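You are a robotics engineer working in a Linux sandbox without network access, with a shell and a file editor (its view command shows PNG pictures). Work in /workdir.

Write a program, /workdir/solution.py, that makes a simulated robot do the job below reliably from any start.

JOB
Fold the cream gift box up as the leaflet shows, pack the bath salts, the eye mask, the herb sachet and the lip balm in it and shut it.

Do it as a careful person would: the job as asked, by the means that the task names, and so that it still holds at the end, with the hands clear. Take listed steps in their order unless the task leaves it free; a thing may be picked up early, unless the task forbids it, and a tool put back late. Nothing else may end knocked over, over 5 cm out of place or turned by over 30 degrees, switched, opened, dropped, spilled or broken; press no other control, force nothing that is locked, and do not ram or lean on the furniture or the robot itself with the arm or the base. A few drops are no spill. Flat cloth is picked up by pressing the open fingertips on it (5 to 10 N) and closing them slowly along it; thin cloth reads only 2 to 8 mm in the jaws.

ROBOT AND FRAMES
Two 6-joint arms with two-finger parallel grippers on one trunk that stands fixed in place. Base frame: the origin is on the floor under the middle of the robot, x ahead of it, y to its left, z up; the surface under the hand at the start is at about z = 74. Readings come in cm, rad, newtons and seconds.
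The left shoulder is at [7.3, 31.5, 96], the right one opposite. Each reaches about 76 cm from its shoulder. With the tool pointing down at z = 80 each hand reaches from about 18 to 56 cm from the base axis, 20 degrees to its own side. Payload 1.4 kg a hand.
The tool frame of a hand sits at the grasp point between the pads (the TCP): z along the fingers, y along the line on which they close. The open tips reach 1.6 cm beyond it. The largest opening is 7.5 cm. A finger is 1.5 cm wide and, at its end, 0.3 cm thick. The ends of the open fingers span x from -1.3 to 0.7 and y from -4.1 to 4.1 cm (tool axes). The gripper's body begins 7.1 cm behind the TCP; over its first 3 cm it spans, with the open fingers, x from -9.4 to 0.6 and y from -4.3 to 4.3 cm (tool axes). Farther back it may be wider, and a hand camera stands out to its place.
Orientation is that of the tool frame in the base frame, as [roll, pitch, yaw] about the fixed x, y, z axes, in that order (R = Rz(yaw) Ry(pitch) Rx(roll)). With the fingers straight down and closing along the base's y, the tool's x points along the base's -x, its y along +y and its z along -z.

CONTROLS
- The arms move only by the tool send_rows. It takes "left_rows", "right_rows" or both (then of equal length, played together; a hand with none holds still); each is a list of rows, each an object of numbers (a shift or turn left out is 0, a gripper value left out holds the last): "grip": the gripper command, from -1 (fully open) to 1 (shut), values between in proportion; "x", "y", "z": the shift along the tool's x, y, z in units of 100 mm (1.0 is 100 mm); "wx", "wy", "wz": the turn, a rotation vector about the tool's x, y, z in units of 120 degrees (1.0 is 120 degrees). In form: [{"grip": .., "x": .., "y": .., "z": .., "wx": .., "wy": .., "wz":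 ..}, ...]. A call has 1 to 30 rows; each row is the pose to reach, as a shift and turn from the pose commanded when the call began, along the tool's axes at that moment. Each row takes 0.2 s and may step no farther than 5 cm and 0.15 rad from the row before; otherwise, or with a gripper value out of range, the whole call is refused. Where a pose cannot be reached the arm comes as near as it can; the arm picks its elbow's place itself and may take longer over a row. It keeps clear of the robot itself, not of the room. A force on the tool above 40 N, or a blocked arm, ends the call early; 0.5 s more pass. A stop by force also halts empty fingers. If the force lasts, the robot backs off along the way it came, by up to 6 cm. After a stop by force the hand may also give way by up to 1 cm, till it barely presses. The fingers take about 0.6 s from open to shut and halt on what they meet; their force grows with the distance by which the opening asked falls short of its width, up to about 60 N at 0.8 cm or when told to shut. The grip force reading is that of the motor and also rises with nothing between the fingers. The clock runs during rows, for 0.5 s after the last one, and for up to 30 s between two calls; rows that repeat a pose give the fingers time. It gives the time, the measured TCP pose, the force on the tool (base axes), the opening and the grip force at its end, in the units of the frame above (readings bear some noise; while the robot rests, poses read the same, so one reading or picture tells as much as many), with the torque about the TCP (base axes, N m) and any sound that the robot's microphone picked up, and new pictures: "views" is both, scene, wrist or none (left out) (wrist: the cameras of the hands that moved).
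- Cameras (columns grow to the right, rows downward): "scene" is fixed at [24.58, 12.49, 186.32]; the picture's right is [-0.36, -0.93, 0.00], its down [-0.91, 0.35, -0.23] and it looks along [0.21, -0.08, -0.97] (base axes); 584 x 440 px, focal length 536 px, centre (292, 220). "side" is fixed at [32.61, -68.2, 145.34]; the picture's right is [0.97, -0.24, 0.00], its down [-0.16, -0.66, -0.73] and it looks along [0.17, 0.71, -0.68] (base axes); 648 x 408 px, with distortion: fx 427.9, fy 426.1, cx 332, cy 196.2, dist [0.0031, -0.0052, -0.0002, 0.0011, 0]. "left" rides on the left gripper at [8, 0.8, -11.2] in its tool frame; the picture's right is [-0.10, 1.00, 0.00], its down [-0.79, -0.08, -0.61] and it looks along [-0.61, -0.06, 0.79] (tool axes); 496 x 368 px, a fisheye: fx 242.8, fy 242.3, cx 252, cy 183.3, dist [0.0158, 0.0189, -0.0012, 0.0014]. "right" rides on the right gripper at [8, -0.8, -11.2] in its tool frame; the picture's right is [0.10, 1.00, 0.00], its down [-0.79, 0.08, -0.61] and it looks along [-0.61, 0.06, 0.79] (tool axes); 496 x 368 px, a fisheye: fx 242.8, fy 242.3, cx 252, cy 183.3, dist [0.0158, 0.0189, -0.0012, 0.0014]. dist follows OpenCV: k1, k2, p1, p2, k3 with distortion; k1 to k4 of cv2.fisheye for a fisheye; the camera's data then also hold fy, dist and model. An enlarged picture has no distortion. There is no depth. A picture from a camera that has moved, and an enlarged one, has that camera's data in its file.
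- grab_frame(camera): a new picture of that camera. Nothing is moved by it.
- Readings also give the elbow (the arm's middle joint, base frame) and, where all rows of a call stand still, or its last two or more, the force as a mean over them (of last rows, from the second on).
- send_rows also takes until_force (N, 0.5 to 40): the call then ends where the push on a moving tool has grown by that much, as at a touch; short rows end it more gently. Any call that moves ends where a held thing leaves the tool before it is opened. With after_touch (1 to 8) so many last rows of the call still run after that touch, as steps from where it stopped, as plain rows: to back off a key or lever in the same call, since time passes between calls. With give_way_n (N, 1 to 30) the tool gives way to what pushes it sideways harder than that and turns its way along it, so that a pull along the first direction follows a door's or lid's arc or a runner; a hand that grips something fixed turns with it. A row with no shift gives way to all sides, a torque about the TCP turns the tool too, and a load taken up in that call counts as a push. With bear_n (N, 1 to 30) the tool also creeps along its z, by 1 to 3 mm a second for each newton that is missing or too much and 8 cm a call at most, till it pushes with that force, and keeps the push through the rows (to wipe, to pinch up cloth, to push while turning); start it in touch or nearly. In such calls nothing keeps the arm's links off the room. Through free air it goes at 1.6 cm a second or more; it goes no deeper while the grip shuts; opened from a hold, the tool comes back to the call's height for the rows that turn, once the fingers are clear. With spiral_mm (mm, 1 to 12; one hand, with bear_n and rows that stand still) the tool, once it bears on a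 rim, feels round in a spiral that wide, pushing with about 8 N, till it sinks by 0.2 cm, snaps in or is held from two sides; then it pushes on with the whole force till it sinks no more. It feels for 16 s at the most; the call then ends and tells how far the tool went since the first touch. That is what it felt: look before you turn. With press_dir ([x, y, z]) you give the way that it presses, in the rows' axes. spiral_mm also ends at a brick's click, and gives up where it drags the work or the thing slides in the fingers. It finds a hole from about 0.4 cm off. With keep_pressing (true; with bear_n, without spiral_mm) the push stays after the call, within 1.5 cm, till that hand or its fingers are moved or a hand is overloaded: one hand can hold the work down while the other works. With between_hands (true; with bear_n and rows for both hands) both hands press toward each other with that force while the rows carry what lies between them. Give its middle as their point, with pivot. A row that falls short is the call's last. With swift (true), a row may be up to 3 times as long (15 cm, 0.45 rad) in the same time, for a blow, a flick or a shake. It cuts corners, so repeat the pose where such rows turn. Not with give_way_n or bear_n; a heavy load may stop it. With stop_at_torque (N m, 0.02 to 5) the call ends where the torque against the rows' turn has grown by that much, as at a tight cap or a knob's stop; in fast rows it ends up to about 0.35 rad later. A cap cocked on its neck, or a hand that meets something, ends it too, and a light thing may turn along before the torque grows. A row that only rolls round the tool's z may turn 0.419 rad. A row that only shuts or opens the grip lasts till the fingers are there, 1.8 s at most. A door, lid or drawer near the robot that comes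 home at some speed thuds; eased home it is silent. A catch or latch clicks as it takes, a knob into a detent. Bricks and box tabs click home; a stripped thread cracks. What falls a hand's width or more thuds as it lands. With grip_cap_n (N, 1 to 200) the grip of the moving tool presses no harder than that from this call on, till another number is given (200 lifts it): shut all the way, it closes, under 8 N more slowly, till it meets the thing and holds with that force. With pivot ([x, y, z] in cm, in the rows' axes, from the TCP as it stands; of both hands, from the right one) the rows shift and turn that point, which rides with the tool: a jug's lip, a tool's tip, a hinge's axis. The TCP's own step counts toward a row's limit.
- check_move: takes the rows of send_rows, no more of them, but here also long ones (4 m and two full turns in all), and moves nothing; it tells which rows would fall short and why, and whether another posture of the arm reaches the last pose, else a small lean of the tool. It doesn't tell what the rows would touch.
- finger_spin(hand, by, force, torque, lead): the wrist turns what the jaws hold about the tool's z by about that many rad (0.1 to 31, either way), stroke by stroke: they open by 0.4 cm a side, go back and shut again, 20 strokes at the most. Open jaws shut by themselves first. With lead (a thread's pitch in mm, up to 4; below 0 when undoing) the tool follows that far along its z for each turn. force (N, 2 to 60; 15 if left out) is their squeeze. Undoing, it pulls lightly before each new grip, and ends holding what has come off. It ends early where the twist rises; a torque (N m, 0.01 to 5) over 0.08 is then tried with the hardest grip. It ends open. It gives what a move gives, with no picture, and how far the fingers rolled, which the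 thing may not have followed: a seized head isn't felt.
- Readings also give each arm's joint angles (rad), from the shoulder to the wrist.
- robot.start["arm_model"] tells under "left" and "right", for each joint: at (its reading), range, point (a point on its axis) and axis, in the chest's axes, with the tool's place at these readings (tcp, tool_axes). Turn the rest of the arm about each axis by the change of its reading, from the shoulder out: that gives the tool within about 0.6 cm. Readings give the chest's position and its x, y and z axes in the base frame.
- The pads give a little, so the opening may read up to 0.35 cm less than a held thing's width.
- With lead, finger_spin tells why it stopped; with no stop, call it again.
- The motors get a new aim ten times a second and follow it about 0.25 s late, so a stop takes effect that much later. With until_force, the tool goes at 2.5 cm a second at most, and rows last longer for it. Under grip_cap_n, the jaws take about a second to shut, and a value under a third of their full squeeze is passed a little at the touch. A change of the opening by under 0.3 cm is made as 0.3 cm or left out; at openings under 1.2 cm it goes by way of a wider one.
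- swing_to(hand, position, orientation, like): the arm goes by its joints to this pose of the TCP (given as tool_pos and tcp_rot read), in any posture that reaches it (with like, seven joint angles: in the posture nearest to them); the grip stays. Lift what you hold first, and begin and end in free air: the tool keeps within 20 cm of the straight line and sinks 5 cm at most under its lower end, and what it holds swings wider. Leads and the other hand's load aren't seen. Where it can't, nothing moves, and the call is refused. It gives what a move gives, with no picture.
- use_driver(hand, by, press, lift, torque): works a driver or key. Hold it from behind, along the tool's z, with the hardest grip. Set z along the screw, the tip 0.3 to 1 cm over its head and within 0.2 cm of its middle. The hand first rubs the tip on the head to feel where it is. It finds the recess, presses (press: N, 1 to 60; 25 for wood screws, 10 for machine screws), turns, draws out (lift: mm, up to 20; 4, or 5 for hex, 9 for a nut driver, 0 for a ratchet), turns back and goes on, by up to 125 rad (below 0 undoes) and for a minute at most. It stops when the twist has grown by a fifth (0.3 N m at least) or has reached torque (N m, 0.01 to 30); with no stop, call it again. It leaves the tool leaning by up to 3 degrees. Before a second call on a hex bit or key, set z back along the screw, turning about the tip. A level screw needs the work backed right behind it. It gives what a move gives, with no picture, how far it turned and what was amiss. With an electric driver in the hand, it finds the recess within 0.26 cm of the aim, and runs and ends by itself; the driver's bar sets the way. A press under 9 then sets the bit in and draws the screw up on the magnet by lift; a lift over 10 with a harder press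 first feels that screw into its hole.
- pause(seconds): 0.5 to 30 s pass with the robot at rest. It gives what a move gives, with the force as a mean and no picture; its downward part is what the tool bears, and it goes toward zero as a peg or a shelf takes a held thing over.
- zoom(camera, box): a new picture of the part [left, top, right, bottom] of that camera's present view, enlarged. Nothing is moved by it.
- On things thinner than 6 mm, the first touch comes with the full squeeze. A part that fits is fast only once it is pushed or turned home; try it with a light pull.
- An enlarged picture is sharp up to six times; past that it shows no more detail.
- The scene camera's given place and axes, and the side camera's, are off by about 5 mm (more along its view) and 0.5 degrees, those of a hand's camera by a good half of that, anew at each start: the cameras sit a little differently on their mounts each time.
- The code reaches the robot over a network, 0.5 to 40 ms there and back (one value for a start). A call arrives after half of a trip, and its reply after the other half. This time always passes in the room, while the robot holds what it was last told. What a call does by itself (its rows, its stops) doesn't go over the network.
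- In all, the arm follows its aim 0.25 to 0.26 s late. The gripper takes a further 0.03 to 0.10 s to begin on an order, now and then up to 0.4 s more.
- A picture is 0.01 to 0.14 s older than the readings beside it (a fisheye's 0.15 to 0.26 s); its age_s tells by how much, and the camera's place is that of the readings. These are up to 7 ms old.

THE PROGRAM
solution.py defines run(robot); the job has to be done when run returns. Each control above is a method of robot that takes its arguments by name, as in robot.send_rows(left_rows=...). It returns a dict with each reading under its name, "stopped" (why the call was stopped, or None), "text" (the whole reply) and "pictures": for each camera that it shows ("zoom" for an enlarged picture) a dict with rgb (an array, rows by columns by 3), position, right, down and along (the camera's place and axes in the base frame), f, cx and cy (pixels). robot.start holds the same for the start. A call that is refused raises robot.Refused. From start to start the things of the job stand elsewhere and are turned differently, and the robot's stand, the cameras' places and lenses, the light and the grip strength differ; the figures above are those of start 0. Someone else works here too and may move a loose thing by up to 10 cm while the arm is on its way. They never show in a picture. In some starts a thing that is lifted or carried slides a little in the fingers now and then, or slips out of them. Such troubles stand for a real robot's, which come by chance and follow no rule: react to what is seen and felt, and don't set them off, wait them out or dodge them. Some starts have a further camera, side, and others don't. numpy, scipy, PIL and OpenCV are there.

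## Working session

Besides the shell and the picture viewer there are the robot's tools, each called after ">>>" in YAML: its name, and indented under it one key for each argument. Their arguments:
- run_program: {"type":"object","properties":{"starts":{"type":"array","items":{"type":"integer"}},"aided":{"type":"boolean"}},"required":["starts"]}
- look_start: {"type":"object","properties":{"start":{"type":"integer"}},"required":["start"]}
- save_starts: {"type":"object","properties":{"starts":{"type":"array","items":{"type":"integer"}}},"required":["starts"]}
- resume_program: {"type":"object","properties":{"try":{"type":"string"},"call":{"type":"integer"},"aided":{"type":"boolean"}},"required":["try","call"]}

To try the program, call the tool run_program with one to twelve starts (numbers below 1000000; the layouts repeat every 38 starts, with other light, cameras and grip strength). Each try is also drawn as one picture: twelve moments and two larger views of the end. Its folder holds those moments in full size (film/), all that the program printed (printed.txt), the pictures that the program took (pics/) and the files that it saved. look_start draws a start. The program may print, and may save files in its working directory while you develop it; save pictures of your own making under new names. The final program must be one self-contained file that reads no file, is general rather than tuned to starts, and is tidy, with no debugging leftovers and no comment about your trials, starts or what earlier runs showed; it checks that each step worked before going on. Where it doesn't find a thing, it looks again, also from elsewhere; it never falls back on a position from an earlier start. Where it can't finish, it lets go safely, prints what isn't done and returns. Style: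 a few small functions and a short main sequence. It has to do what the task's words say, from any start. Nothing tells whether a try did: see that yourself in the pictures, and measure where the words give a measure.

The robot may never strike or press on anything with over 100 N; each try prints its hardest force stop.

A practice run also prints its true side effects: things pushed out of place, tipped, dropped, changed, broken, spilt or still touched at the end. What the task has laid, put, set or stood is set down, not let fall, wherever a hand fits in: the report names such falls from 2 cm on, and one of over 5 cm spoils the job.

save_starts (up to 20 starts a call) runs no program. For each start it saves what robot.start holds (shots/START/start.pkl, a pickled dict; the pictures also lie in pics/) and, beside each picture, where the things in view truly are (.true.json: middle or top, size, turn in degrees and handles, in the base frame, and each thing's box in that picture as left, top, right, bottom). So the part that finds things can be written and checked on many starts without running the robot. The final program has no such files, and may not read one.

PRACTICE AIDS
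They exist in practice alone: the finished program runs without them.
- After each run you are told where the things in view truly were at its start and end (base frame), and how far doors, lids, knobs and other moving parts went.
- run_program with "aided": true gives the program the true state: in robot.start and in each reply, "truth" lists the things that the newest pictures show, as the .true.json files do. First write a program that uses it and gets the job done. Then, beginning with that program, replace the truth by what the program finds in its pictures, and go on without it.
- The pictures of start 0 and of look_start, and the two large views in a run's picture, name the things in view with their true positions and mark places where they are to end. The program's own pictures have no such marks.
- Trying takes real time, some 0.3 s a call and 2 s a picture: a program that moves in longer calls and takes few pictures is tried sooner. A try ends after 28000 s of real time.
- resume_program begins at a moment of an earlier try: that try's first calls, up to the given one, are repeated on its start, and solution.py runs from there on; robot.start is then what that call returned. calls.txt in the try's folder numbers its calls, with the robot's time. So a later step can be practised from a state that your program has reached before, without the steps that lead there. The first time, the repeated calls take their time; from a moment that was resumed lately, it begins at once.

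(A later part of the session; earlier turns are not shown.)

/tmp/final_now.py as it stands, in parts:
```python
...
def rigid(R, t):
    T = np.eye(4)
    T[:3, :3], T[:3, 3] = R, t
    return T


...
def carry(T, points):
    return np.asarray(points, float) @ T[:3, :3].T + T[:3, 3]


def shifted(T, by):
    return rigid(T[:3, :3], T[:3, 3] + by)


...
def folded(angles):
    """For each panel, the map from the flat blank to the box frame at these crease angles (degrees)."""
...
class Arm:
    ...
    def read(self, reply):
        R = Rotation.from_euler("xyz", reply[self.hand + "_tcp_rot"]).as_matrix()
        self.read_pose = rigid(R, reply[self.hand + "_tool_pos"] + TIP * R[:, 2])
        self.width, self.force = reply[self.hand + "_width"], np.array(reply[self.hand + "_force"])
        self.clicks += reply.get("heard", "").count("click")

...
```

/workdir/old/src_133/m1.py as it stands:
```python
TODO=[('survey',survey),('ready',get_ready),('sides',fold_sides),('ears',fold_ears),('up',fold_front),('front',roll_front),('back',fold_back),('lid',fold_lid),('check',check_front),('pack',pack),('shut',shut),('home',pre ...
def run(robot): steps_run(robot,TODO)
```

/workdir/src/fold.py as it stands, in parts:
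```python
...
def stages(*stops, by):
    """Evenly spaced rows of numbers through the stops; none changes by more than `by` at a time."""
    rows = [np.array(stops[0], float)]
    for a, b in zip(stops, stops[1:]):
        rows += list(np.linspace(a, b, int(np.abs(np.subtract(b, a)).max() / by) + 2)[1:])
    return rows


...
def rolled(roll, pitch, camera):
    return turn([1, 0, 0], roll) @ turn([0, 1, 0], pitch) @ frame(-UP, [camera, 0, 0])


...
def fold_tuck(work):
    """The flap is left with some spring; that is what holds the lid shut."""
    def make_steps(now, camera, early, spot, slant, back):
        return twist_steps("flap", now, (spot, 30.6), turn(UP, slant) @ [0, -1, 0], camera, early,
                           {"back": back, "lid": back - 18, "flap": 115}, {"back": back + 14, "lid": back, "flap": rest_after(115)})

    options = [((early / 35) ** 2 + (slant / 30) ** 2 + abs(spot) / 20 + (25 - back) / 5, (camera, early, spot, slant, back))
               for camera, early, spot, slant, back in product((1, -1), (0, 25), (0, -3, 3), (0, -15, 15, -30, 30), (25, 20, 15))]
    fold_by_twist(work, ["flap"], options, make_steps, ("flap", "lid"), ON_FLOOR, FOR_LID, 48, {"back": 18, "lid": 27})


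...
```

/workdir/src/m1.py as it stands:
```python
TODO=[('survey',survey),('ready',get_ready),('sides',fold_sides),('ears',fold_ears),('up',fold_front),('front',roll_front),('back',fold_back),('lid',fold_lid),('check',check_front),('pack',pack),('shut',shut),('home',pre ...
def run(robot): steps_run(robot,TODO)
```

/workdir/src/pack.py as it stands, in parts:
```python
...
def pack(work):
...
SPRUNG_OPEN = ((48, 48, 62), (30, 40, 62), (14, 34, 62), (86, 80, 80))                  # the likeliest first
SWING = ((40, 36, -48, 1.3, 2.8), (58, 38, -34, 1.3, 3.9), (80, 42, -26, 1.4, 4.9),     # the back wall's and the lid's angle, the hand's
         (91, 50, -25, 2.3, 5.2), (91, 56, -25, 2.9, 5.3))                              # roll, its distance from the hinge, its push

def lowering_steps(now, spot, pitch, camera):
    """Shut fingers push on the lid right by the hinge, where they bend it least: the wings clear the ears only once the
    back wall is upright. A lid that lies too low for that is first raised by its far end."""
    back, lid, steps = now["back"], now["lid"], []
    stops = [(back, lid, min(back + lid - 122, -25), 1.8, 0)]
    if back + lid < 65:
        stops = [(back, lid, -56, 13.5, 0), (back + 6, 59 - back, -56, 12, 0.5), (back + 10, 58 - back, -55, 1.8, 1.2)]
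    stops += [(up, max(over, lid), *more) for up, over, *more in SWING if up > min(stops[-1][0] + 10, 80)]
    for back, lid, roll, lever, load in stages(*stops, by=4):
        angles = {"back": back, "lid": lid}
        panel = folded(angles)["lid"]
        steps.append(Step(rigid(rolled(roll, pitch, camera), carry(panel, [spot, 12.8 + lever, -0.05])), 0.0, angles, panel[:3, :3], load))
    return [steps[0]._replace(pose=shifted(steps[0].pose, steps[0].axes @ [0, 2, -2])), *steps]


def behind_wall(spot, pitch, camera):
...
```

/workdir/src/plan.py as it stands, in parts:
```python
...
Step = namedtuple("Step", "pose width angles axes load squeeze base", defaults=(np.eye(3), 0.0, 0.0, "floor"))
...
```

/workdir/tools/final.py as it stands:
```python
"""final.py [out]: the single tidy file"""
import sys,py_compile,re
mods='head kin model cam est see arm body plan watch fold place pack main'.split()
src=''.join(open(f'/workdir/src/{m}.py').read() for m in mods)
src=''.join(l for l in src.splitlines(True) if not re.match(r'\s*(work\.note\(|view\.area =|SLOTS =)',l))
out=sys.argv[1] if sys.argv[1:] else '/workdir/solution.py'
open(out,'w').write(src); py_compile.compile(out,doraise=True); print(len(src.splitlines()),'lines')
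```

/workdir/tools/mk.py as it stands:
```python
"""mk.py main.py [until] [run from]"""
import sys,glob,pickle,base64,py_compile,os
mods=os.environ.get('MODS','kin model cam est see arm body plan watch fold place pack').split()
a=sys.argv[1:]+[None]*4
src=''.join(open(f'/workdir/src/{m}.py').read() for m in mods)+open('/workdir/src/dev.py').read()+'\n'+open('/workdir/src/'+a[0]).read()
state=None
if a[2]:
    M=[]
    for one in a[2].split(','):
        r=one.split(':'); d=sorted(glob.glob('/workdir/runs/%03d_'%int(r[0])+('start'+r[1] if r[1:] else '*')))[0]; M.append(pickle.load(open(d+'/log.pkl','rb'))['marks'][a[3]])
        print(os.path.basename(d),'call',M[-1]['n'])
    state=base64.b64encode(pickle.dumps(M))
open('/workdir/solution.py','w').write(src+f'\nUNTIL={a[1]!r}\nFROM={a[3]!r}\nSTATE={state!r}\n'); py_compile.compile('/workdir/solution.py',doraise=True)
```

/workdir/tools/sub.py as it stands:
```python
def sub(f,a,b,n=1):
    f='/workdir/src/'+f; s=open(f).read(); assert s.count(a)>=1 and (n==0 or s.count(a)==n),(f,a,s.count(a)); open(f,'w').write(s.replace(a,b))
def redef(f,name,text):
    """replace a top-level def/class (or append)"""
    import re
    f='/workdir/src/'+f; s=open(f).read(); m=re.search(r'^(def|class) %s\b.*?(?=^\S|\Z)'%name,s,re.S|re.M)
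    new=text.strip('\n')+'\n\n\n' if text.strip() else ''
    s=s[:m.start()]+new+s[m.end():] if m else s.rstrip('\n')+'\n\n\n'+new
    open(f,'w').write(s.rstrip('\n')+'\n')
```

```bash
cd /workdir; cat > /tmp/e.py <<'EOF'
exec(open('/workdir/tools/sub.py').read())
s=open('/workdir/src/pack.py').read()
a=s.index('SWING = (('); b=s.index('\n\n\ndef lowering_steps')
s=s[:a]+'''SWING = ((40, 36, -48, 0, 2.6), (58, 40, -33, 0, 3.7), (80, 45, -26, 0.1, 4.7),         # the back wall's and the lid's angle, the hand's
         (91, 50, -25, 0.5, 5.2), (91, 57, -25, 1.0, 6.2))                              # roll, how far it has slid up the lid, its push'''+s[b:]
open('/workdir/src/pack.py','w').write(s)
redef('pack.py','lowering_steps','''def lowering_steps(now, spot, pitch, camera):
    """Shut fingers push on the lid close to the hinge, and the closer the more readily that has bent: the wings clear the
    ears only once the back wall is upright. A lid that lies too low for that is first raised by its far end."""
    back, lid, steps = now["back"], now["lid"], []
    close = np.interp(lid - back, (4, 14), (2.7, 2.0))
    stops = [(back, lid, min(back + lid - 121, -25), close + 0.2, 0)]
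    if back + lid < 65:
        stops = [(back, lid, -56, 13.5, 0), (back + 6, 59 - back, -56, 12, 0.5), (back + 10, 58 - back, -55, close + 0.2, 1.2)]
    stops += [(up, max(over, lid), roll, close + part * (3.1 - close), load) for up, over, roll, part, load in SWING if up > min(stops[-1][0] + 10, 80)]
    for back, lid, roll, lever, load in stages(*stops, by=4):
        angles = {"back": back, "lid": lid}
        panel = folded(angles)["lid"]
        steps.append(Step(rigid(rolled(roll, pitch, camera), carry(panel, [spot, 12.8 + lever, -0.05])), 0.0, angles, panel[:3, :3], load))
    return [steps[0]._replace(pose=shifted(steps[0].pose, steps[0].axes @ [0, 2, -2])), *steps]
''')
sub('fold.py','{"back": 18, "lid": 27}','{"back": 14, "lid": 26}')
EOF
python3 /tmp/e.py; cat tools/shutcost.py | head -20; timeout 500 python3 tools/shutcost.py 127 134 2>&1 | tail -16 | cut -c1-120; grep -h "look.*expected.*flap" runs/127_*/notes.txt runs/130_*/notes.txt | sed 's/.*|//; s/top=[^ ]* //; s/inner=[^ ]* //' | grep -o " b=.*" | tr '\n' ';'
```

```text
"""shutcost.py RUNS: the cost of shutting at the saved moments"""
exec(open('/workdir/tools/views.py').read().split('if __name__')[0].split('def restore')[0])
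import io,contextlib
out=[]
for run in sys.argv[1:]:
  for d in sorted(glob.glob('/workdir/runs/%03d_*'%int(run))):
    s=d.split('start')[1]
    try: w,_=opened(run,s); v=w.L['marks']['pack']
    except Exception as e: continue
    reset(w,v); w.holder=None
    with contextlib.redirect_stdout(io.StringIO()): c=plan_shutting(w)
    out.append(f"{s}:{c[0]:.1f}")
print(' '.join(out))
388:3.4 410:3.3 415:12.7 433:3.6 524:3.2 527:3.4 529:4.5 536:3.4 543:3.1 546:inf 570:3.0 84:1.9 2023:inf 2026:3.4 2027:3
 b=38(37) flap=8(9) lid=27(26); b=37(37) flap=4(5) lid=26(24) wing+=84(85); b=38(37) flap=6(-2) lid=23(26) wing-=90(89); b=16(14) flap=62(59) lid=25(27); b=38(38) lid=26(25) flap=9(9) bE-=79(84); b=40(38) wing+=91(89) lid=20(23) flap=-2(-2) bE-=79(84); b=36(34) lid=22(24) flap=1(-2) wing-=89(89) bE-=79(84); b=17(14) lid=23(26) flap=60(60); b=13(12) flap=-5(0); b=38(37) flap=8(8) lid=25(26); b=38(37) wing+=89(88) flap=-2(-1) lid=21(22); b=40(37) flap=8(-2) lid=17(22) wing-=91(89); b=17(14) flap=60(61) lid=25(28) bE-=85(81); b=28(36) lid=38(28) flap=9(9); b=32(34) wing+=99(88) lid=32(30) flap=-1(-2); b=32(32) wing+=99(88) lid=31(30) flap=4(-2) wing-=89(89); b=18(14) wing+=99(88) lid=20(28) flap=73(61); b=37(36) lid=27(28) flap=9(9); b=37(36) lid=23(24) flap=-1(-2); b=36(33) lid=22(25) flap=0(-2) wing-=90(89); b=14(13) lid=26(27) flap=59(60); b=36(37) lid=29(28) flap=9(8) bE-=79(84); b=36(36) wing+=89(88) lid=28(28) flap=5(5) bE-=79(84); b=38(37) lid=23(24) flap=-1(-2) wing-=89(89) bE-=80(84); b=16(14) lid=25(28) flap=61(61); b=37(37) lid=28(28) flap=9(8); b=36(37) wing+=89(88) lid=23(23) flap=1(-0); b=37(37) lid=22(22) flap=-4(-2) wing-=90(89); b=16(14) lid=25(27) flap=62(60); b=38(37) lid=24(25) flap=8(8) inner=102(98); b=33(34) lid=29(28) flap=6(6) inner=102(98); b=28(35) lid=34(25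) flap=2(-2) wing-=90(89) inner=102(98); b=9(14) lid=34(27) flap=50(60) inner=102(98); b=38(37) flap=9(8) lid=27(28) bE-=80(84); b=38(37) flap=-1(-2) lid=26(27) wing+=90(89) bE-=80(84); b=41(37) flap=4(-2) lid=19(24) wing-=89(89); b=17(14) flap=64(60) lid=24(28); b=36(36) bE-=79(84) lid=24(24) flap=11(11); b=36(36) wing+=86(88) lid=18(20) flap=10(2); b=36(34) lid=19(20) flap=1(-2) wing-=95(89); b=9(12) lid=28(22) flap=58(61); b=36(36) lid=29(29) flap=12(10) bE-=79(84); b=35(35) wing+=85(87) lid=22(22) flap=-2(-2) bE-=79(84); b=30(32) lid=28(26) flap=-1(-2) wing-=89(89); b=18(15) lid=25(27) flap=57(57); b=37(36) flap=10(10) lid=25(27); b=36(36) flap=3(2) lid=19(20) wing+=87(88); b=37(34) flap=3(-3) lid=18(22) wing-=89(90); b=22(19) flap=63(62) lid=22(24); b=39(39) lid=24(24) flap=10(10) bE-=79(84); b=40(38) wing+=88(88) lid=18(20) flap=1(-0); b=40(39) lid=18(19) flap=-1(-2) wing-=89(89); b=15(14) lid=24(24) flap=60(61); b=35(37) lid=29(54) flap=10(10); b=37(35) lid=20(24) flap=10(4); b=36(37) f=94(90) lid=21(20) flap=0(1); b=36(35) f=95(90) lid=20(22) flap=5(-2) wing-=90(89); b=12(12) f=94(90) lid=25(25) flap=64(61); b=37(36) lid=33(33) flap=4(6) bE-=77(84); b=38(36) lid=29(32) flap=-5(-6) bE-=77(84); b=35(33) lid=30(32) flap=-5(-6) bE-=78(83) wing-=90(88); b=20(13) lid=21(32) flap=73(60); b=18(12) lid=23(31) flap=71(60) bE-=78(77); b=48(28) lid=49(39) f=95(90) flap=59(63) bE-=77(82); b=38(37) bE-=79(84) lid=29(30) flap=8(9); b=39(37) bE-=79(84) wing+=90(89) lid=24(27) flap=-1(-2); b=38(36) lid=21(24) flap=-0(-2) wing-=88(89); b=16(14) lid=27(28) flap=60(60); b=38(39) lid=26(24) flap=10(11) bE-=79(84); b=41(39) wing+=89(88) lid=20(22) flap=-1(-3); b=39(38) lid=21(23) flap=1(-3) wing-=90(89); b=29(18) lid=8(23) flap=72(61); b=25(18) lid=14(23) flap=68(61) bE-=81(80);
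```

```bash
cd /workdir; cat > /tmp/e.py <<'EOF'
exec(open('/workdir/tools/sub.py').read())
sub('pack.py','(back + 6, 59 - back, -56, 12, 0.5), (back + 10, 58 - back, -55, close + 0.2, 1.2)','(20, 45, -56, 12, 0.5), (24, 44, -55, close + 0.2, 1.2)')
EOF
python3 /tmp/e.py; python3 tools/final.py old/solution_135.py; cp -r src old/src_135; python3 tools/mk.py m1.py
```

```text
2403 lines
```

>>> run_program:
  starts: [2027,425,518,2015,393,416,2012,2026]
  aided: true

```text
start 2027: the program ran to its end; ended at 1460 s after 870 calls; force stops 0; side effects: none; picture: runs/135_start2027/film.png
truly, at the start (base frame, cm): cream gift box middle [43.2, -8.8, 74.1], turned -178.0 degrees; bath salts middle [74.2, 24.4, 76.2], turned 116.0 degrees; cream gift box inside top [43.2, -9.0, 74.3], turned -178.0 degrees; eye mask middle [67.0, 21.8, 76.1], turned 111.0 degrees; herb sachet middle [53.1, 15.7, 76.1], turned 110.0 degrees; lip balm middle [60.2, 18.4, 76.2], turned 117.0 degrees; cream gift box right side middle [32.1, -9.2, 74.1], turned to 0.0 degrees (shut 90.0, open 0.0); cream gift box right front ear middle [31.7, 1.3, 74.1], turned to -0.0 degrees (shut 90.0, open 0.0); cream gift box right back ear middle [32.4, -19.5, 74.1], turned to 0.0 degrees (shut 90.0, open 0.0); cream gift box front wall middle [42.8, 1.5, 74.1], turned to -0.0 degrees (shut 90.0, open 0.0); cream gift box wall top middle [42.7, 4.3, 74.1], turned to -0.0 degrees (shut 90.0, open 0.0); cream gift box inner wall middle [42.6, 7.1, 74.1], turned to 0.0 degrees (shut 90.0, open 0.0); cream gift box back wall middle [43.5, -19.2, 74.1], turned to -0.0 degrees (shut 90.0, open 0.0); cream gift box right lid wing middle [33.8, -29.7, 74.1], turned to 0.0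 degrees (shut 90.0, open 0.0); cream gift box left side middle [54.3, -8.4, 74.1], turned to 0.0 degrees (shut 90.0, open 0.0); cream gift box left front ear middle [53.9, 2.0, 74.1], turned to -0.0 degrees (shut 90.0, open 0.0)
truly, at the end (base frame, cm): cream gift box middle [43.5, -7.9, 74.1], turned 144.0 degrees; bath salts middle [48.3, -7.6, 75.3], turned 144.0 degrees; cream gift box inside top [43.4, -8.0, 74.3], turned 144.0 degrees; eye mask middle [42.5, -3.4, 75.2], turned 143.0 degrees; herb sachet middle [38.8, -8.4, 75.2], turned 144.0 degrees; lip balm middle [45.2, -13.0, 75.3], turned 144.0 degrees; cream gift box left back ear middle [43.8, -17.5, 76.6], turned to 89.4 degrees (shut 90.0, open 0.0); cream gift box back wall middle [38.8, -14.4, 76.6], turned to 87.6 degrees (shut 90.0, open 0.0); cream gift box right back ear middle [34.2, -10.6, 76.6], turned to 89.4 degrees (shut 90.0, open 0.0); cream gift box lid middle [43.1, -8.5, 78.7], turned to 95.0 degrees (shut 90.0, open 0.0); cream gift box left lid wing middle [49.9, -13.1, 76.8], turned to 88.8 degrees (shut 90.0, open 0.0); cream gift box left side middle [50.5, -13.0, 76.6], turned to 89.7 degrees (shut 90.0, open 0.0); cream gift box right lid wing middle [36.5, -3.4, 76.8], turned to 88.3 degrees (shut 90.0, open 0.0); cream gift box right side middle [36.4, -2.8, 76.6], turned to 89.7 degrees (shut 90.0, open 0.0)
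truly, parts that move: cream gift box right side turns from 90 (shut) to 0 (open) degrees: 0 at the start, 0 to 136.6 on the way, 89.7 at the end; cream gift box right front ear turns from 90 (shut) to 0 (open) degrees: -0 at the start, -4.4 to 147.5 on the way, 89.6 at the end; cream gift box right back ear turns from 90 (shut) to 0 (open) degrees: 0 at the start, -4.3 to 147.7 on the way, 89.4 at the end; cream gift box front wall turns from 90 (shut) to 0 (open) degrees: -0 at the start, -0.4 to 90.5 on the way, 89.5 at the end; cream gift box wall top turns from 90 (shut) to 0 (open) degrees: -0 at the start, -0.3 to 80.8 on the way, 80.6 at the end; cream gift box inner wall turns from 90 (shut) to 0 (open) degrees: 0 at the start, 0 to 120.7 on the way, 98.5 at the end; cream gift box back wall turns from 90 (shut) to 0 (open) degrees: -0 at the start, -9.5 to 90.5 on the way, 87.6 at the end; cream gift box right lid wing turns from 90 (shut) to 0 (open) degrees: 0 at the start, 0 to 152.4 on the way, 88.3 at the end
== survey 0 t=0
== ready 29 t=48
== sides 167 t=238
== ears 287 t=488
== up 392 t=689
== front 492 t=854
== back 526 t=921
== lid 600 t=1084
== check 600 t=1084
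== pack 774 t=1312
== shut 858 t=1432
== home 870 t=1460

start 425: the program ran to its end; ended at 1477 s after 865 calls; force stops 0; side effects: none; picture: runs/135_start425/film.png
truly, at the start (base frame, cm): cream gift box middle [51.0, -16.0, 74.1], turned 176.0 degrees; bath salts middle [51.1, 16.9, 76.2], turned -62.0 degrees; cream gift box inside top [51.0, -16.2, 74.3], turned 176.0 degrees; eye mask middle [58.2, 19.7, 76.1], turned -67.0 degrees; herb sachet middle [71.9, 26.2, 76.1], turned -68.0 degrees; lip balm middle [64.9, 23.3, 76.2], turned -61.0 degrees; cream gift box right side middle [40.0, -15.2, 74.1], turned to 0.0 degrees (shut 90.0, open 0.0); cream gift box right front ear middle [40.7, -4.7, 74.1], turned to -0.0 degrees (shut 90.0, open 0.0); cream gift box right back ear middle [39.2, -25.5, 74.1], turned to 0.0 degrees (shut 90.0, open 0.0); cream gift box front wall middle [51.8, -5.7, 74.1], turned to -0.0 degrees (shut 90.0, open 0.0); cream gift box wall top middle [52.0, -2.9, 74.1], turned to -0.0 degrees (shut 90.0, open 0.0); cream gift box back wall middle [50.3, -26.4, 74.1], turned to -0.0 degrees (shut 90.0, open 0.0); cream gift box right lid wing middle [39.5, -35.8, 74.1], turned to 0.0 degrees (shut 90.0, open 0.0); cream gift box inner wall middle [52.2, -0.1, 74.1], turned to 0.0 degrees (shut 90.0, open 0.0); cream gift box lid middle [49.6, -36.2, 74.1], turned to 0.0 degrees (shut 90.0, open 0.0); cream gift box left side middle [62.1, -16.8, 74.1], turned to 0.0 degrees (shut 90.0, open 0.0)
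truly, at the end (base frame, cm): cream gift box middle [37.4, -9.1, 74.1], turned 165.0 degrees; bath salts middle [32.7, -11.2, 75.3], turned -15.0 degrees; cream gift box inside top [37.4, -9.2, 74.3], turned 165.0 degrees; eye mask middle [40.5, -13.2, 75.2], turned -15.0 degrees; herb sachet middle [34.6, -4.9, 75.2], turned -15.0 degrees; lip balm middle [42.1, -7.3, 75.3], turned -15.0 degrees; cream gift box back wall middle [35.4, -16.8, 76.6], turned to 87.6 degrees (shut 90.0, open 0.0); cream gift box right back ear middle [29.8, -14.9, 76.6], turned to 89.5 degrees (shut 90.0, open 0.0); cream gift box left back ear middle [41.3, -17.9, 76.6], turned to 89.4 degrees (shut 90.0, open 0.0); cream gift box lid middle [37.3, -9.7, 78.7], turned to 95.0 degrees (shut 90.0, open 0.0); cream gift box right lid wing middle [29.3, -7.4, 76.8], turned to 87.9 degrees (shut 90.0, open 0.0); cream gift box right side middle [29.1, -6.9, 76.6], turned to 89.7 degrees (shut 90.0, open 0.0); cream gift box left lid wing middle [45.3, -11.6, 76.8], turned to 87.9 degrees (shut 90.0, open 0.0); cream gift box left side middle [45.8, -11.2, 76.6], turned to 89.7 degrees (shut 90.0, open 0.0)
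truly, parts that move: cream gift box right side turns from 90 (shut) to 0 (open) degrees: 0 at the start, 0 to 138.3 on the way, 89.7 at the end; cream gift box right front ear turns from 90 (shut) to 0 (open) degrees: -0 at the start, -7.8 to 153.3 on the way, 89.6 at the end; cream gift box right back ear turns from 90 (shut) to 0 (open) degrees: 0 at the start, -7.8 to 147.8 on the way, 89.5 at the end; cream gift box front wall turns from 90 (shut) to 0 (open) degrees: -0 at the start, -8 to 90.6 on the way, 89.5 at the end; cream gift box wall top turns from 90 (shut) to 0 (open) degrees: -0 at the start, -0.2 to 79.9 on the way, 79.6 at the end; cream gift box back wall turns from 90 (shut) to 0 (open) degrees: -0 at the start, -6.6 to 90.5 on the way, 87.6 at the end; cream gift box right lid wing turns from 90 (shut) to 0 (open) degrees: 0 at the start, 0 to 148.1 on the way, 87.9 at the end; cream gift box inner wall turns from 90 (shut) to 0 (open) degrees: 0 at the start, 0 to 124 on the way, 99.4 at the end
== survey 0 t=0
== ready 29 t=47
== sides 174 t=260
Taking it up again: a move was stopped: row 1 (row 1: the arm can't take that pose from this posture; short by 0.0 cm and 0.07 rad)
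== ears 301 t=525
== up 370 t=651
== front 472 t=823
== back 506 t=890
Taking it up again: the box isn't as it was left
== lid 643 t=1159
== check 643 t=1159
== pack 773 t=1331
== shut 853 t=1448
== home 865 t=1477

start 518: the program ran to its end; ended at 1584 s after 920 calls; force stops 0; side effects: none; picture: runs/135_start518/film.png
truly, at the start (base frame, cm): cream gift box middle [53.6, -25.0, 74.1], turned 148.0 degrees; bath salts middle [50.0, 8.5, 76.2], turned -87.0 degrees; cream gift box inside top [53.5, -25.2, 74.3], turned 148.0 degrees; eye mask middle [57.6, 8.2, 76.1], turned -92.0 degrees; herb sachet middle [72.8, 8.2, 76.1], turned -93.0 degrees; lip balm middle [65.2, 8.6, 76.2], turned -86.0 degrees; cream gift box right back ear middle [38.7, -27.9, 74.1], turned to 0.0 degrees (shut 90.0, open 0.0); cream gift box right side middle [44.2, -19.1, 74.1], turned to 0.0 degrees (shut 90.0, open 0.0); cream gift box right lid wing middle [34.2, -37.1, 74.1], turned to 0.0 degrees (shut 90.0, open 0.0); cream gift box right front ear middle [49.8, -10.2, 74.1], turned to -0.0 degrees (shut 90.0, open 0.0); cream gift box back wall middle [48.1, -33.8, 74.1], turned to -0.0 degrees (shut 90.0, open 0.0); cream gift box lid middle [42.9, -42.2, 74.1], turned to -0.0 degrees (shut 90.0, open 0.0); cream gift box front wall middle [59.1, -16.2, 74.1], turned to -0.0 degrees (shut 90.0, open 0.0); cream gift box wall top middle [60.6, -13.9, 74.1], turned to -0.0 degrees (shut 90.0, open 0.0); cream gift box inner wall middle [62.1, -11.5, 74.1], turned to -0.0 degrees (shut 90.0, open 0.0); cream gift box lid flap middle [37.9, -50.1, 74.1], turned to 0.0 degrees (shut 90.0, open 0.0)
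truly, at the end (base frame, cm): cream gift box middle [46.2, -8.6, 74.1], turned 144.0 degrees; bath salts middle [41.2, -9.2, 75.3], turned -35.0 degrees; cream gift box inside top [46.1, -8.8, 74.3], turned 144.0 degrees; eye mask middle [47.5, -13.4, 75.2], turned -36.0 degrees; herb sachet middle [51.1, -8.8, 75.2], turned -37.0 degrees; lip balm middle [45.1, -4.6, 75.3], turned -36.0 degrees; cream gift box back wall middle [41.5, -15.1, 76.6], turned to 87.6 degrees (shut 90.0, open 0.0); cream gift box left back ear middle [46.5, -18.2, 76.6], turned to 89.4 degrees (shut 90.0, open 0.0); cream gift box right back ear middle [36.9, -11.3, 76.6], turned to 89.4 degrees (shut 90.0, open 0.0); cream gift box lid middle [45.8, -9.2, 78.7], turned to 95.0 degrees (shut 90.0, open 0.0); cream gift box left lid wing middle [52.5, -13.8, 76.8], turned to 90.5 degrees (shut 90.0, open 0.0); cream gift box left side middle [53.2, -13.7, 76.6], turned to 89.7 degrees (shut 90.0, open 0.0)
truly, parts that move: cream gift box right back ear turns from 90 (shut) to 0 (open) degrees: 0 at the start, -10.8 to 150.5 on the way, 89.4 at the end; cream gift box right side turns from 90 (shut) to 0 (open) degrees: 0 at the start, 0 to 139.8 on the way, 89.7 at the end; cream gift box right lid wing turns from 90 (shut) to 0 (open) degrees: 0 at the start, 0 to 153 on the way, 88.4 at the end; cream gift box right front ear turns from 90 (shut) to 0 (open) degrees: -0 at the start, -10.9 to 144.4 on the way, 89.6 at the end; cream gift box back wall turns from 90 (shut) to 0 (open) degrees: -0 at the start, -1.7 to 90.5 on the way, 87.6 at the end; cream gift box lid turns from 90 (shut) to 0 (open) degrees: -0 at the start, -1.4 to 95 on the way, 95 at the end; cream gift box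 front wall turns from 90 (shut) to 0 (open) degrees: -0 at the start, -4.5 to 90.6 on the way, 89.4 at the end; cream gift box wall top turns from 90 (shut) to 0 (open) degrees: -0 at the start, -0.2 to 86.6 on the way, 86.2 at the end
== survey 0 t=0
== ready 29 t=48
== sides 174 t=262
== ears 297 t=529
== up 369 t=654
== front 496 t=877
== back 556 t=985
== lid 665 t=1218
== check 665 t=1218
== pack 815 t=1412
== shut 908 t=1554
== home 920 t=1584

start 2015: the program ran to its end; ended at 1528 s after 892 calls; force stops 0; side effects: none; picture: runs/135_start2015/film.png
truly, at the start (base frame, cm): cream gift box middle [46.4, -1.6, 74.1], turned 158.0 degrees; bath salts middle [39.4, 26.1, 76.2], turned -96.0 degrees; cream gift box inside top [46.3, -1.7, 74.3], turned 158.0 degrees; eye mask middle [46.9, 24.5, 76.1], turned -101.0 degrees; herb sachet middle [61.9, 22.1, 76.1], turned -102.0 degrees; lip balm middle [54.5, 23.7, 76.2], turned -95.0 degrees; cream gift box right back ear middle [32.2, -7.0, 74.1], turned to 0.0 degrees (shut 90.0, open 0.0); cream gift box right side middle [36.1, 2.6, 74.1], turned to 0.0 degrees (shut 90.0, open 0.0); cream gift box right lid wing middle [29.4, -16.9, 74.1], turned to 0.0 degrees (shut 90.0, open 0.0); cream gift box right front ear middle [40.0, 12.3, 74.1], turned to -0.0 degrees (shut 90.0, open 0.0); gift board middle [50.7, 24.3, 74.6], turned -99.0 degrees; cream gift box back wall middle [42.5, -11.2, 74.1], turned to -0.0 degrees (shut 90.0, open 0.0); cream gift box lid middle [38.8, -20.4, 74.1], turned to 0.0 degrees (shut 90.0, open 0.0); cream gift box inner wall middle [52.3, 13.2, 74.1], turned to 0.0 degrees (shut 90.0, open 0.0); cream gift box wall top middle [51.3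, 10.6, 74.1], turned to -0.0 degrees (shut 90.0, open 0.0); cream gift box front wall middle [50.2, 8.0, 74.1], turned to -0.0 degrees (shut 90.0, open 0.0)
truly, at the end (base frame, cm): cream gift box middle [42.1, -8.8, 74.1], turned 143.0 degrees; bath salts middle [43.1, -13.4, 75.3], turned -36.0 degrees; cream gift box inside top [42.0, -8.9, 74.3], turned 143.0 degrees; eye mask middle [40.9, -4.2, 75.2], turned -37.0 degrees; herb sachet middle [47.0, -8.7, 75.2], turned 143.0 degrees; lip balm middle [37.1, -9.1, 75.3], turned 143.0 degrees; cream gift box left back ear middle [42.3, -18.4, 76.6], turned to 89.4 degrees (shut 90.0, open 0.0); cream gift box back wall middle [37.3, -15.2, 76.6], turned to 87.6 degrees (shut 90.0, open 0.0); cream gift box right back ear middle [32.8, -11.3, 76.6], turned to 89.4 degrees (shut 90.0, open 0.0); gift board middle [50.8, 24.3, 74.6], turned -99.0 degrees; cream gift box lid middle [41.6, -9.3, 78.7], turned to 95.0 degrees (shut 90.0, open 0.0); cream gift box left lid wing middle [48.4, -14.1, 76.8], turned to 88.2 degrees (shut 90.0, open 0.0); cream gift box left side middle [49.0, -14.0, 76.6], turned to 89.7 degrees (shut 90.0, open 0.0); cream gift box right lid wing middle [35.2, -4.2, 76.8], turned to 89.2 degrees (shut 90.0, open 0.0); cream gift box right side middle [35.1, -3.6, 76.6], turned to 89.7 degrees (shut 90.0, open 0.0)
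truly, parts that move: cream gift box right back ear turns from 90 (shut) to 0 (open) degrees: 0 at the start, -7.7 to 132.9 on the way, 89.4 at the end; cream gift box right side turns from 90 (shut) to 0 (open) degrees: 0 at the start, 0 to 138.2 on the way, 89.7 at the end; cream gift box right lid wing turns from 90 (shut) to 0 (open) degrees: 0 at the start, 0 to 154.1 on the way, 89.2 at the end; cream gift box right front ear turns from 90 (shut) to 0 (open) degrees: -0 at the start, -7.7 to 149.5 on the way, 89.6 at the end; cream gift box back wall turns from 90 (shut) to 0 (open) degrees: -0 at the start, -1.9 to 90.5 on the way, 87.6 at the end; cream gift box lid turns from 90 (shut) to 0 (open) degrees: 0 at the start, -0.9 to 95 on the way, 95 at the end; cream gift box inner wall turns from 90 (shut) to 0 (open) degrees: 0 at the start, 0 to 122.5 on the way, 101.8 at the end; cream gift box wall top turns from 90 (shut) to 0 (open) degrees: -0 at the start, -0.3 to 81.9 on the way, 77.2 at the end
== survey 0 t=0
== ready 29 t=50
== sides 181 t=284
== ears 338 t=607
== up 394 t=701
== front 538 t=938
== back 585 t=1031
== lid 657 t=1185
== check 657 t=1185
== pack 796 t=1376
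== shut 880 t=1499
== home 892 t=1528

start 393: the program ran to its end; ended at 1390 s after 839 calls; force stops 0; side effects: none; picture: runs/135_start393/film.png
truly, at the start (base frame, cm): cream gift box middle [43.2, -8.8, 74.1], turned -178.0 degrees; bath salts middle [74.2, 24.4, 76.2], turned 116.0 degrees; cream gift box inside top [43.2, -9.0, 74.3], turned -178.0 degrees; eye mask middle [67.0, 21.8, 76.1], turned 111.0 degrees; herb sachet middle [53.1, 15.7, 76.1], turned 110.0 degrees; lip balm middle [60.2, 18.4, 76.2], turned 117.0 degrees; cream gift box right side middle [32.1, -9.2, 74.1], turned to 0.0 degrees (shut 90.0, open 0.0); cream gift box right front ear middle [31.7, 1.3, 74.1], turned to -0.0 degrees (shut 90.0, open 0.0); cream gift box right back ear middle [32.4, -19.5, 74.1], turned to 0.0 degrees (shut 90.0, open 0.0); cream gift box front wall middle [42.8, 1.5, 74.1], turned to -0.0 degrees (shut 90.0, open 0.0); cream gift box wall top middle [42.7, 4.3, 74.1], turned to -0.0 degrees (shut 90.0, open 0.0); cream gift box back wall middle [43.5, -19.2, 74.1], turned to -0.0 degrees (shut 90.0, open 0.0); cream gift box inner wall middle [42.6, 7.1, 74.1], turned to 0.0 degrees (shut 90.0, open 0.0); cream gift box right lid wing middle [33.8, -29.7, 74.1], turned to 0.0 degrees (shut 90.0, open 0.0); cream gift box left side middle [54.3, -8.4, 74.1], turned to 0.0 degrees (shut 90.0, open 0.0); cream gift box lid middle [43.9, -29.0, 74.1], turned to 0.0 degrees (shut 90.0, open 0.0)
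truly, at the end (base frame, cm): cream gift box middle [44.3, -7.9, 74.1], turned 144.0 degrees; bath salts middle [49.1, -7.4, 75.3], turned 142.0 degrees; cream gift box inside top [44.2, -8.0, 74.3], turned 144.0 degrees; eye mask middle [43.3, -3.0, 75.2], turned 142.0 degrees; herb sachet middle [39.2, -8.2, 75.2], turned 143.0 degrees; lip balm middle [45.9, -12.5, 75.3], turned 144.0 degrees; cream gift box left back ear middle [44.5, -17.5, 76.6], turned to 89.4 degrees (shut 90.0, open 0.0); cream gift box back wall middle [39.5, -14.3, 76.6], turned to 87.6 degrees (shut 90.0, open 0.0); cream gift box right back ear middle [35.0, -10.4, 76.6], turned to 89.4 degrees (shut 90.0, open 0.0); cream gift box lid middle [43.8, -8.4, 78.7], turned to 95.0 degrees (shut 90.0, open 0.0); cream gift box left lid wing middle [50.6, -13.1, 76.8], turned to 88.6 degrees (shut 90.0, open 0.0); cream gift box left side middle [51.2, -13.0, 76.6], turned to 89.7 degrees (shut 90.0, open 0.0); cream gift box right lid wing middle [37.4, -3.3, 76.8], turned to 88.8 degrees (shut 90.0, open 0.0); cream gift box right side middle [37.3, -2.7, 76.6], turned to 89.7 degrees (shut 90.0, open 0.0)
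truly, parts that move: cream gift box right side turns from 90 (shut) to 0 (open) degrees: 0 at the start, 0 to 136.1 on the way, 89.7 at the end; cream gift box right front ear turns from 90 (shut) to 0 (open) degrees: -0 at the start, -3.2 to 147.6 on the way, 89.6 at the end; cream gift box right back ear turns from 90 (shut) to 0 (open) degrees: 0 at the start, -3.2 to 148.5 on the way, 89.4 at the end; cream gift box front wall turns from 90 (shut) to 0 (open) degrees: -0 at the start, -0.9 to 90.6 on the way, 89.5 at the end; cream gift box wall top turns from 90 (shut) to 0 (open) degrees: -0 at the start, -0.2 to 79.4 on the way, 79 at the end; cream gift box back wall turns from 90 (shut) to 0 (open) degrees: -0 at the start, -8.4 to 90.5 on the way, 87.6 at the end; cream gift box inner wall turns from 90 (shut) to 0 (open) degrees: 0 at the start, 0 to 137.7 on the way, 100 at the end; cream gift box right lid wing turns from 90 (shut) to 0 (open) degrees: 0 at the start, 0 to 153.4 on the way, 88.8 at the end
== survey 0 t=0
== ready 29 t=50
== sides 152 t=222
== ears 272 t=463
== up 339 t=578
== front 465 t=790
== back 508 t=871
== lid 583 t=1036
== check 583 t=1036
== pack 743 t=1243
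== shut 827 t=1362
== home 839 t=1390

start 416: the program ran to its end; ended at 1294 s after 763 calls; force stops 0; side effects: none; picture: runs/135_start416/film.png
truly, at the start (base frame, cm): cream gift box middle [46.5, -4.2, 74.1], turned 163.0 degrees; bath salts middle [62.4, 18.3, 76.2], turned 35.0 degrees; cream gift box inside top [46.4, -4.3, 74.3], turned 163.0 degrees; eye mask middle [58.7, 24.9, 76.1], turned 30.0 degrees; herb sachet middle [50.7, 37.8, 76.1], turned 29.0 degrees; lip balm middle [54.4, 31.1, 76.2], turned 36.0 degrees; cream gift box right side middle [35.8, -0.8, 74.1], turned to -0.0 degrees (shut 90.0, open 0.0); cream gift box right back ear middle [32.8, -10.7, 74.1], turned to 0.0 degrees (shut 90.0, open 0.0); cream gift box right front ear middle [39.0, 9.2, 74.1], turned to -0.0 degrees (shut 90.0, open 0.0); cream gift box right lid wing middle [30.7, -20.8, 74.1], turned to 0.0 degrees (shut 90.0, open 0.0); gift board middle [56.4, 27.9, 74.6], turned 32.0 degrees; cream gift box back wall middle [43.4, -14.1, 74.1], turned to -0.0 degrees (shut 90.0, open 0.0); cream gift box front wall middle [49.5, 5.8, 74.1], turned to -0.0 degrees (shut 90.0, open 0.0); cream gift box lid middle [40.4, -23.5, 74.1], turned to -0.0 degrees (shut 90.0, open 0.0); cream gift box wall top middle [50.4, 8.4, 74.1], turned to -0.0 degrees (shut 90.0, open 0.0); cream gift box inner wall middle [51.2, 11.0, 74.1], turned to -0.0 degrees (shut 90.0, open 0.0)
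truly, at the end (base frame, cm): cream gift box middle [41.7, -8.5, 74.1], turned 144.0 degrees; bath salts middle [42.3, -13.0, 75.3], turned -36.0 degrees; cream gift box inside top [41.6, -8.6, 74.3], turned 144.0 degrees; eye mask middle [46.4, -8.2, 75.2], turned -36.0 degrees; herb sachet middle [40.4, -4.0, 75.2], turned -36.0 degrees; lip balm middle [36.8, -8.8, 75.3], turned -36.0 degrees; cream gift box left back ear middle [42.0, -18.1, 76.6], turned to 89.4 degrees (shut 90.0, open 0.0); cream gift box back wall middle [37.0, -15.0, 76.6], turned to 87.6 degrees (shut 90.0, open 0.0); cream gift box right back ear middle [32.5, -11.2, 76.6], turned to 89.7 degrees (shut 90.0, open 0.0); gift board middle [56.4, 27.9, 74.6], turned 32.0 degrees; cream gift box lid middle [41.3, -9.1, 78.7], turned to 95.0 degrees (shut 90.0, open 0.0); cream gift box left lid wing middle [48.1, -13.7, 76.8], turned to 88.2 degrees (shut 90.0, open 0.0); cream gift box left side middle [48.7, -13.6, 76.6], turned to 89.7 degrees (shut 90.0, open 0.0); cream gift box right lid wing middle [34.8, -4.1, 76.8], turned to 89.2 degrees (shut 90.0, open 0.0)
truly, parts that move: cream gift box right side turns from 90 (shut) to 0 (open) degrees: -0 at the start, -0 to 135.9 on the way, 89.7 at the end; cream gift box right back ear turns from 90 (shut) to 0 (open) degrees: 0 at the start, -2.9 to 145.9 on the way, 89.7 at the end; cream gift box right front ear turns from 90 (shut) to 0 (open) degrees: -0 at the start, -2.9 to 154.7 on the way, 89.6 at the end; cream gift box right lid wing turns from 90 (shut) to 0 (open) degrees: 0 at the start, 0 to 153.8 on the way, 89.2 at the end; cream gift box back wall turns from 90 (shut) to 0 (open) degrees: -0 at the start, -8.7 to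 90.5 on the way, 87.6 at the end; cream gift box front wall turns from 90 (shut) to 0 (open) degrees: -0 at the start, -1.2 to 90.6 on the way, 89.7 at the end; cream gift box lid turns from 90 (shut) to 0 (open) degrees: -0 at the start, -0.8 to 95 on the way, 95 at the end; cream gift box wall top turns from 90 (shut) to 0 (open) degrees: -0 at the start, -0.3 to 81.4 on the way, 74.5 at the end
== survey 0 t=0
== ready 29 t=49
== sides 170 t=262
== ears 277 t=477
== up 331 t=571
== front 432 t=738
== back 475 t=821
== lid 551 t=977
== check 551 t=977
== pack 665 t=1131
== shut 751 t=1265
== home 763 t=1294

start 2012: the program ran to its end; ended at 1291 s after 739 calls; force stops 0; side effects: none; picture: runs/135_start2012/film.png
truly, at the start (base frame, cm): cream gift box middle [46.5, -4.2, 74.1], turned 163.0 degrees; bath salts middle [62.4, 18.3, 76.2], turned 35.0 degrees; cream gift box inside top [46.4, -4.3, 74.3], turned 163.0 degrees; eye mask middle [58.7, 24.9, 76.1], turned 30.0 degrees; herb sachet middle [50.7, 37.8, 76.1], turned 29.0 degrees; lip balm middle [54.4, 31.1, 76.2], turned 36.0 degrees; cream gift box right side middle [35.8, -0.8, 74.1], turned to -0.0 degrees (shut 90.0, open 0.0); cream gift box right back ear middle [32.8, -10.7, 74.1], turned to 0.0 degrees (shut 90.0, open 0.0); cream gift box right front ear middle [39.0, 9.2, 74.1], turned to -0.0 degrees (shut 90.0, open 0.0); cream gift box right lid wing middle [30.7, -20.8, 74.1], turned to 0.0 degrees (shut 90.0, open 0.0); cream gift box back wall middle [43.4, -14.1, 74.1], turned to -0.0 degrees (shut 90.0, open 0.0); cream gift box front wall middle [49.5, 5.8, 74.1], turned to -0.0 degrees (shut 90.0, open 0.0); cream gift box lid middle [40.4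, -23.5, 74.1], turned to -0.0 degrees (shut 90.0, open 0.0); cream gift box wall top middle [50.4, 8.4, 74.1], turned to -0.0 degrees (shut 90.0, open 0.0); cream gift box inner wall middle [51.2, 11.0, 74.1], turned to -0.0 degrees (shut 90.0, open 0.0); cream gift box left side middle [57.1, -7.5, 74.1], turned to -0.0 degrees (shut 90.0, open 0.0)
truly, at the end (base frame, cm): cream gift box middle [37.0, -9.3, 74.1], turned 178.0 degrees; bath salts middle [40.0, -12.5, 75.3], turned -1.0 degrees; cream gift box inside top [37.0, -9.5, 74.3], turned 178.0 degrees; eye mask middle [32.9, -6.0, 75.2], turned -3.0 degrees; herb sachet middle [32.8, -12.5, 75.2], turned -1.0 degrees; lip balm middle [40.9, -6.4, 75.3], turned -2.0 degrees; cream gift box right back ear middle [30.9, -16.8, 76.6], turned to 89.4 degrees (shut 90.0, open 0.0); cream gift box back wall middle [36.8, -17.4, 76.6], turned to 87.6 degrees (shut 90.0, open 0.0); cream gift box left back ear middle [42.7, -17.1, 76.6], turned to 89.4 degrees (shut 90.0, open 0.0); cream gift box right lid wing middle [28.8, -9.6, 76.8], turned to 87.9 degrees (shut 90.0, open 0.0); cream gift box lid middle [37.0, -10.1, 78.7], turned to 95.0 degrees (shut 90.0, open 0.0); cream gift box right side middle [28.4, -9.1, 76.6], turned to 89.7 degrees (shut 90.0, open 0.0); gift board middle [56.4, 27.9, 74.6], turned 32.0 degrees; cream gift box left lid wing middle [45.3, -10.1, 76.8], turned to 88.4 degrees (shut 90.0, open 0.0); cream gift box left side middle [45.7, -9.6, 76.6], turned to 89.7 degrees (shut 90.0, open 0.0)
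truly, parts that move: cream gift box right side turns from 90 (shut) to 0 (open) degrees: -0 at the start, -0 to 136.8 on the way, 89.7 at the end; cream gift box right back ear turns from 90 (shut) to 0 (open) degrees: 0 at the start, -4.6 to 147.4 on the way, 89.4 at the end; cream gift box right front ear turns from 90 (shut) to 0 (open) degrees: -0 at the start, -4.6 to 155.1 on the way, 89.6 at the end; cream gift box right lid wing turns from 90 (shut) to 0 (open) degrees: 0 at the start, 0 to 152.4 on the way, 87.9 at the end; cream gift box back wall turns from 90 (shut) to 0 (open) degrees: -0 at the start, -10.1 to 90.5 on the way, 87.6 at the end; cream gift box front wall turns from 90 (shut) to 0 (open) degrees: -0 at the start, -0.1 to 90.6 on the way, 89.5 at the end; cream gift box lid turns from 90 (shut) to 0 (open) degrees: -0 at the start, -0.7 to 95 on the way, 95 at the end; cream gift box wall top turns from 90 (shut) to 0 (open) degrees: -0 at the start, -0.3 to 82.5 on the way, 82.1 at the end
== survey 0 t=0
== ready 31 t=56
== sides 161 t=254
== ears 264 t=467
== up 318 t=561
== front 405 t=704
== back 441 t=775
== lid 514 t=949
== check 514 t=949
== pack 634 t=1121
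== shut 730 t=1265
== home 739 t=1291

start 2026: the program ran to its end; ended at 1350 s after 767 calls; force stops 0; side effects: none; picture: runs/135_start2026/film.png
truly, at the start (base frame, cm): cream gift box middle [45.4, -19.2, 74.1], turned 169.0 degrees; bath salts middle [37.4, 13.2, 76.2], turned -76.0 degrees; cream gift box inside top [45.4, -19.4, 74.3], turned 169.0 degrees; eye mask middle [44.9, 14.3, 76.1], turned -81.0 degrees; herb sachet middle [59.9, 17.2, 76.1], turned -82.0 degrees; lip balm middle [52.3, 16.1, 76.2], turned -75.0 degrees; gift board middle [48.6, 15.4, 74.6], turned -79.0 degrees; cream gift box right side middle [34.5, -17.2, 74.1], turned to 0.0 degrees (shut 90.0, open 0.0); cream gift box right front ear middle [36.4, -6.9, 74.1], turned to -0.0 degrees (shut 90.0, open 0.0); cream gift box right back ear middle [32.6, -27.3, 74.1], turned to 0.0 degrees (shut 90.0, open 0.0); cream gift box inner wall middle [48.3, -3.6, 74.1], turned to 0.0 degrees (shut 90.0, open 0.0); cream gift box front wall middle [47.3, -9.0, 74.1], turned to -0.0 degrees (shut 90.0, open 0.0); cream gift box wall top middle [47.8, -6.3, 74.1], turned to -0.0 degrees (shut 90.0, open 0.0); cream gift box back wall middle [43.5, -29.4, 74.1], turned to -0.0 degrees (shut 90.0, open 0.0); cream gift box right lid wing middle [31.7, -37.6, 74.1], turned to 0.0 degrees (shut 90.0, open 0.0); cream gift box lid middle [41.7, -39.1, 74.1], turned to 0.0 degrees (shut 90.0, open 0.0)
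truly, at the end (base frame, cm): cream gift box middle [43.5, -8.5, 74.1], turned 143.0 degrees; bath salts middle [47.9, -8.6, 75.3], turned 144.0 degrees; cream gift box inside top [43.4, -8.6, 74.3], turned 143.0 degrees; eye mask middle [42.1, -3.5, 75.2], turned -37.0 degrees; herb sachet middle [44.7, -13.4, 75.2], turned -38.0 degrees; lip balm middle [38.9, -8.9, 75.3], turned -37.0 degrees; cream gift box left back ear middle [43.7, -18.1, 76.6], turned to 89.4 degrees (shut 90.0, open 0.0); cream gift box back wall middle [38.7, -14.9, 76.6], turned to 87.6 degrees (shut 90.0, open 0.0); cream gift box right back ear middle [34.2, -11.0, 76.6], turned to 89.4 degrees (shut 90.0, open 0.0); cream gift box lid middle [43.0, -9.0, 78.7], turned to 95.0 degrees (shut 90.0, open 0.0); gift board middle [48.6, 15.4, 74.6], turned -79.0 degrees; cream gift box left lid wing middle [49.8, -13.8, 76.8], turned to 88.8 degrees (shut 90.0, open 0.0); cream gift box left side middle [50.4, -13.7, 76.6], turned to 89.7 degrees (shut 90.0, open 0.0); cream gift box right lid wing middle [36.6, -3.9, 76.8], turned to 88.0 degrees (shut 90.0, open 0.0); cream gift box right side middle [36.5, -3.3, 76.6], turned to 89.7 degrees (shut 90.0, open 0.0)
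truly, parts that move: cream gift box right side turns from 90 (shut) to 0 (open) degrees: 0 at the start, 0 to 139.7 on the way, 89.7 at the end; cream gift box right front ear turns from 90 (shut) to 0 (open) degrees: -0 at the start, -10.8 to 149.8 on the way, 89.6 at the end; cream gift box right back ear turns from 90 (shut) to 0 (open) degrees: 0 at the start, -10.8 to 147.7 on the way, 89.4 at the end; cream gift box inner wall turns from 90 (shut) to 0 (open) degrees: 0 at the start, 0 to 122.8 on the way, 99.1 at the end; cream gift box front wall turns from 90 (shut) to 0 (open) degrees: -0 at the start, -6.1 to 90.6 on the way, 89.5 at the end; cream gift box wall top turns from 90 (shut) to 0 (open) degrees: -0 at the start, -0.2 to 80.1 on the way, 79.9 at the end; cream gift box back wall turns from 90 (shut) to 0 (open) degrees: -0 at the start, -1.7 to 90.5 on the way, 87.6 at the end; cream gift box right lid wing turns from 90 (shut) to 0 (open) degrees: 0 at the start, -0.8 to 152.4 on the way, 88 at the end
== survey 0 t=0
== ready 29 t=49
== sides 168 t=258
== ears 266 t=468
== up 334 t=599
== front 451 t=792
== back 491 t=874
== lid 567 t=1046
== check 567 t=1046
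== pack 676 t=1201
== shut 755 t=1320
== home 767 t=1350
```

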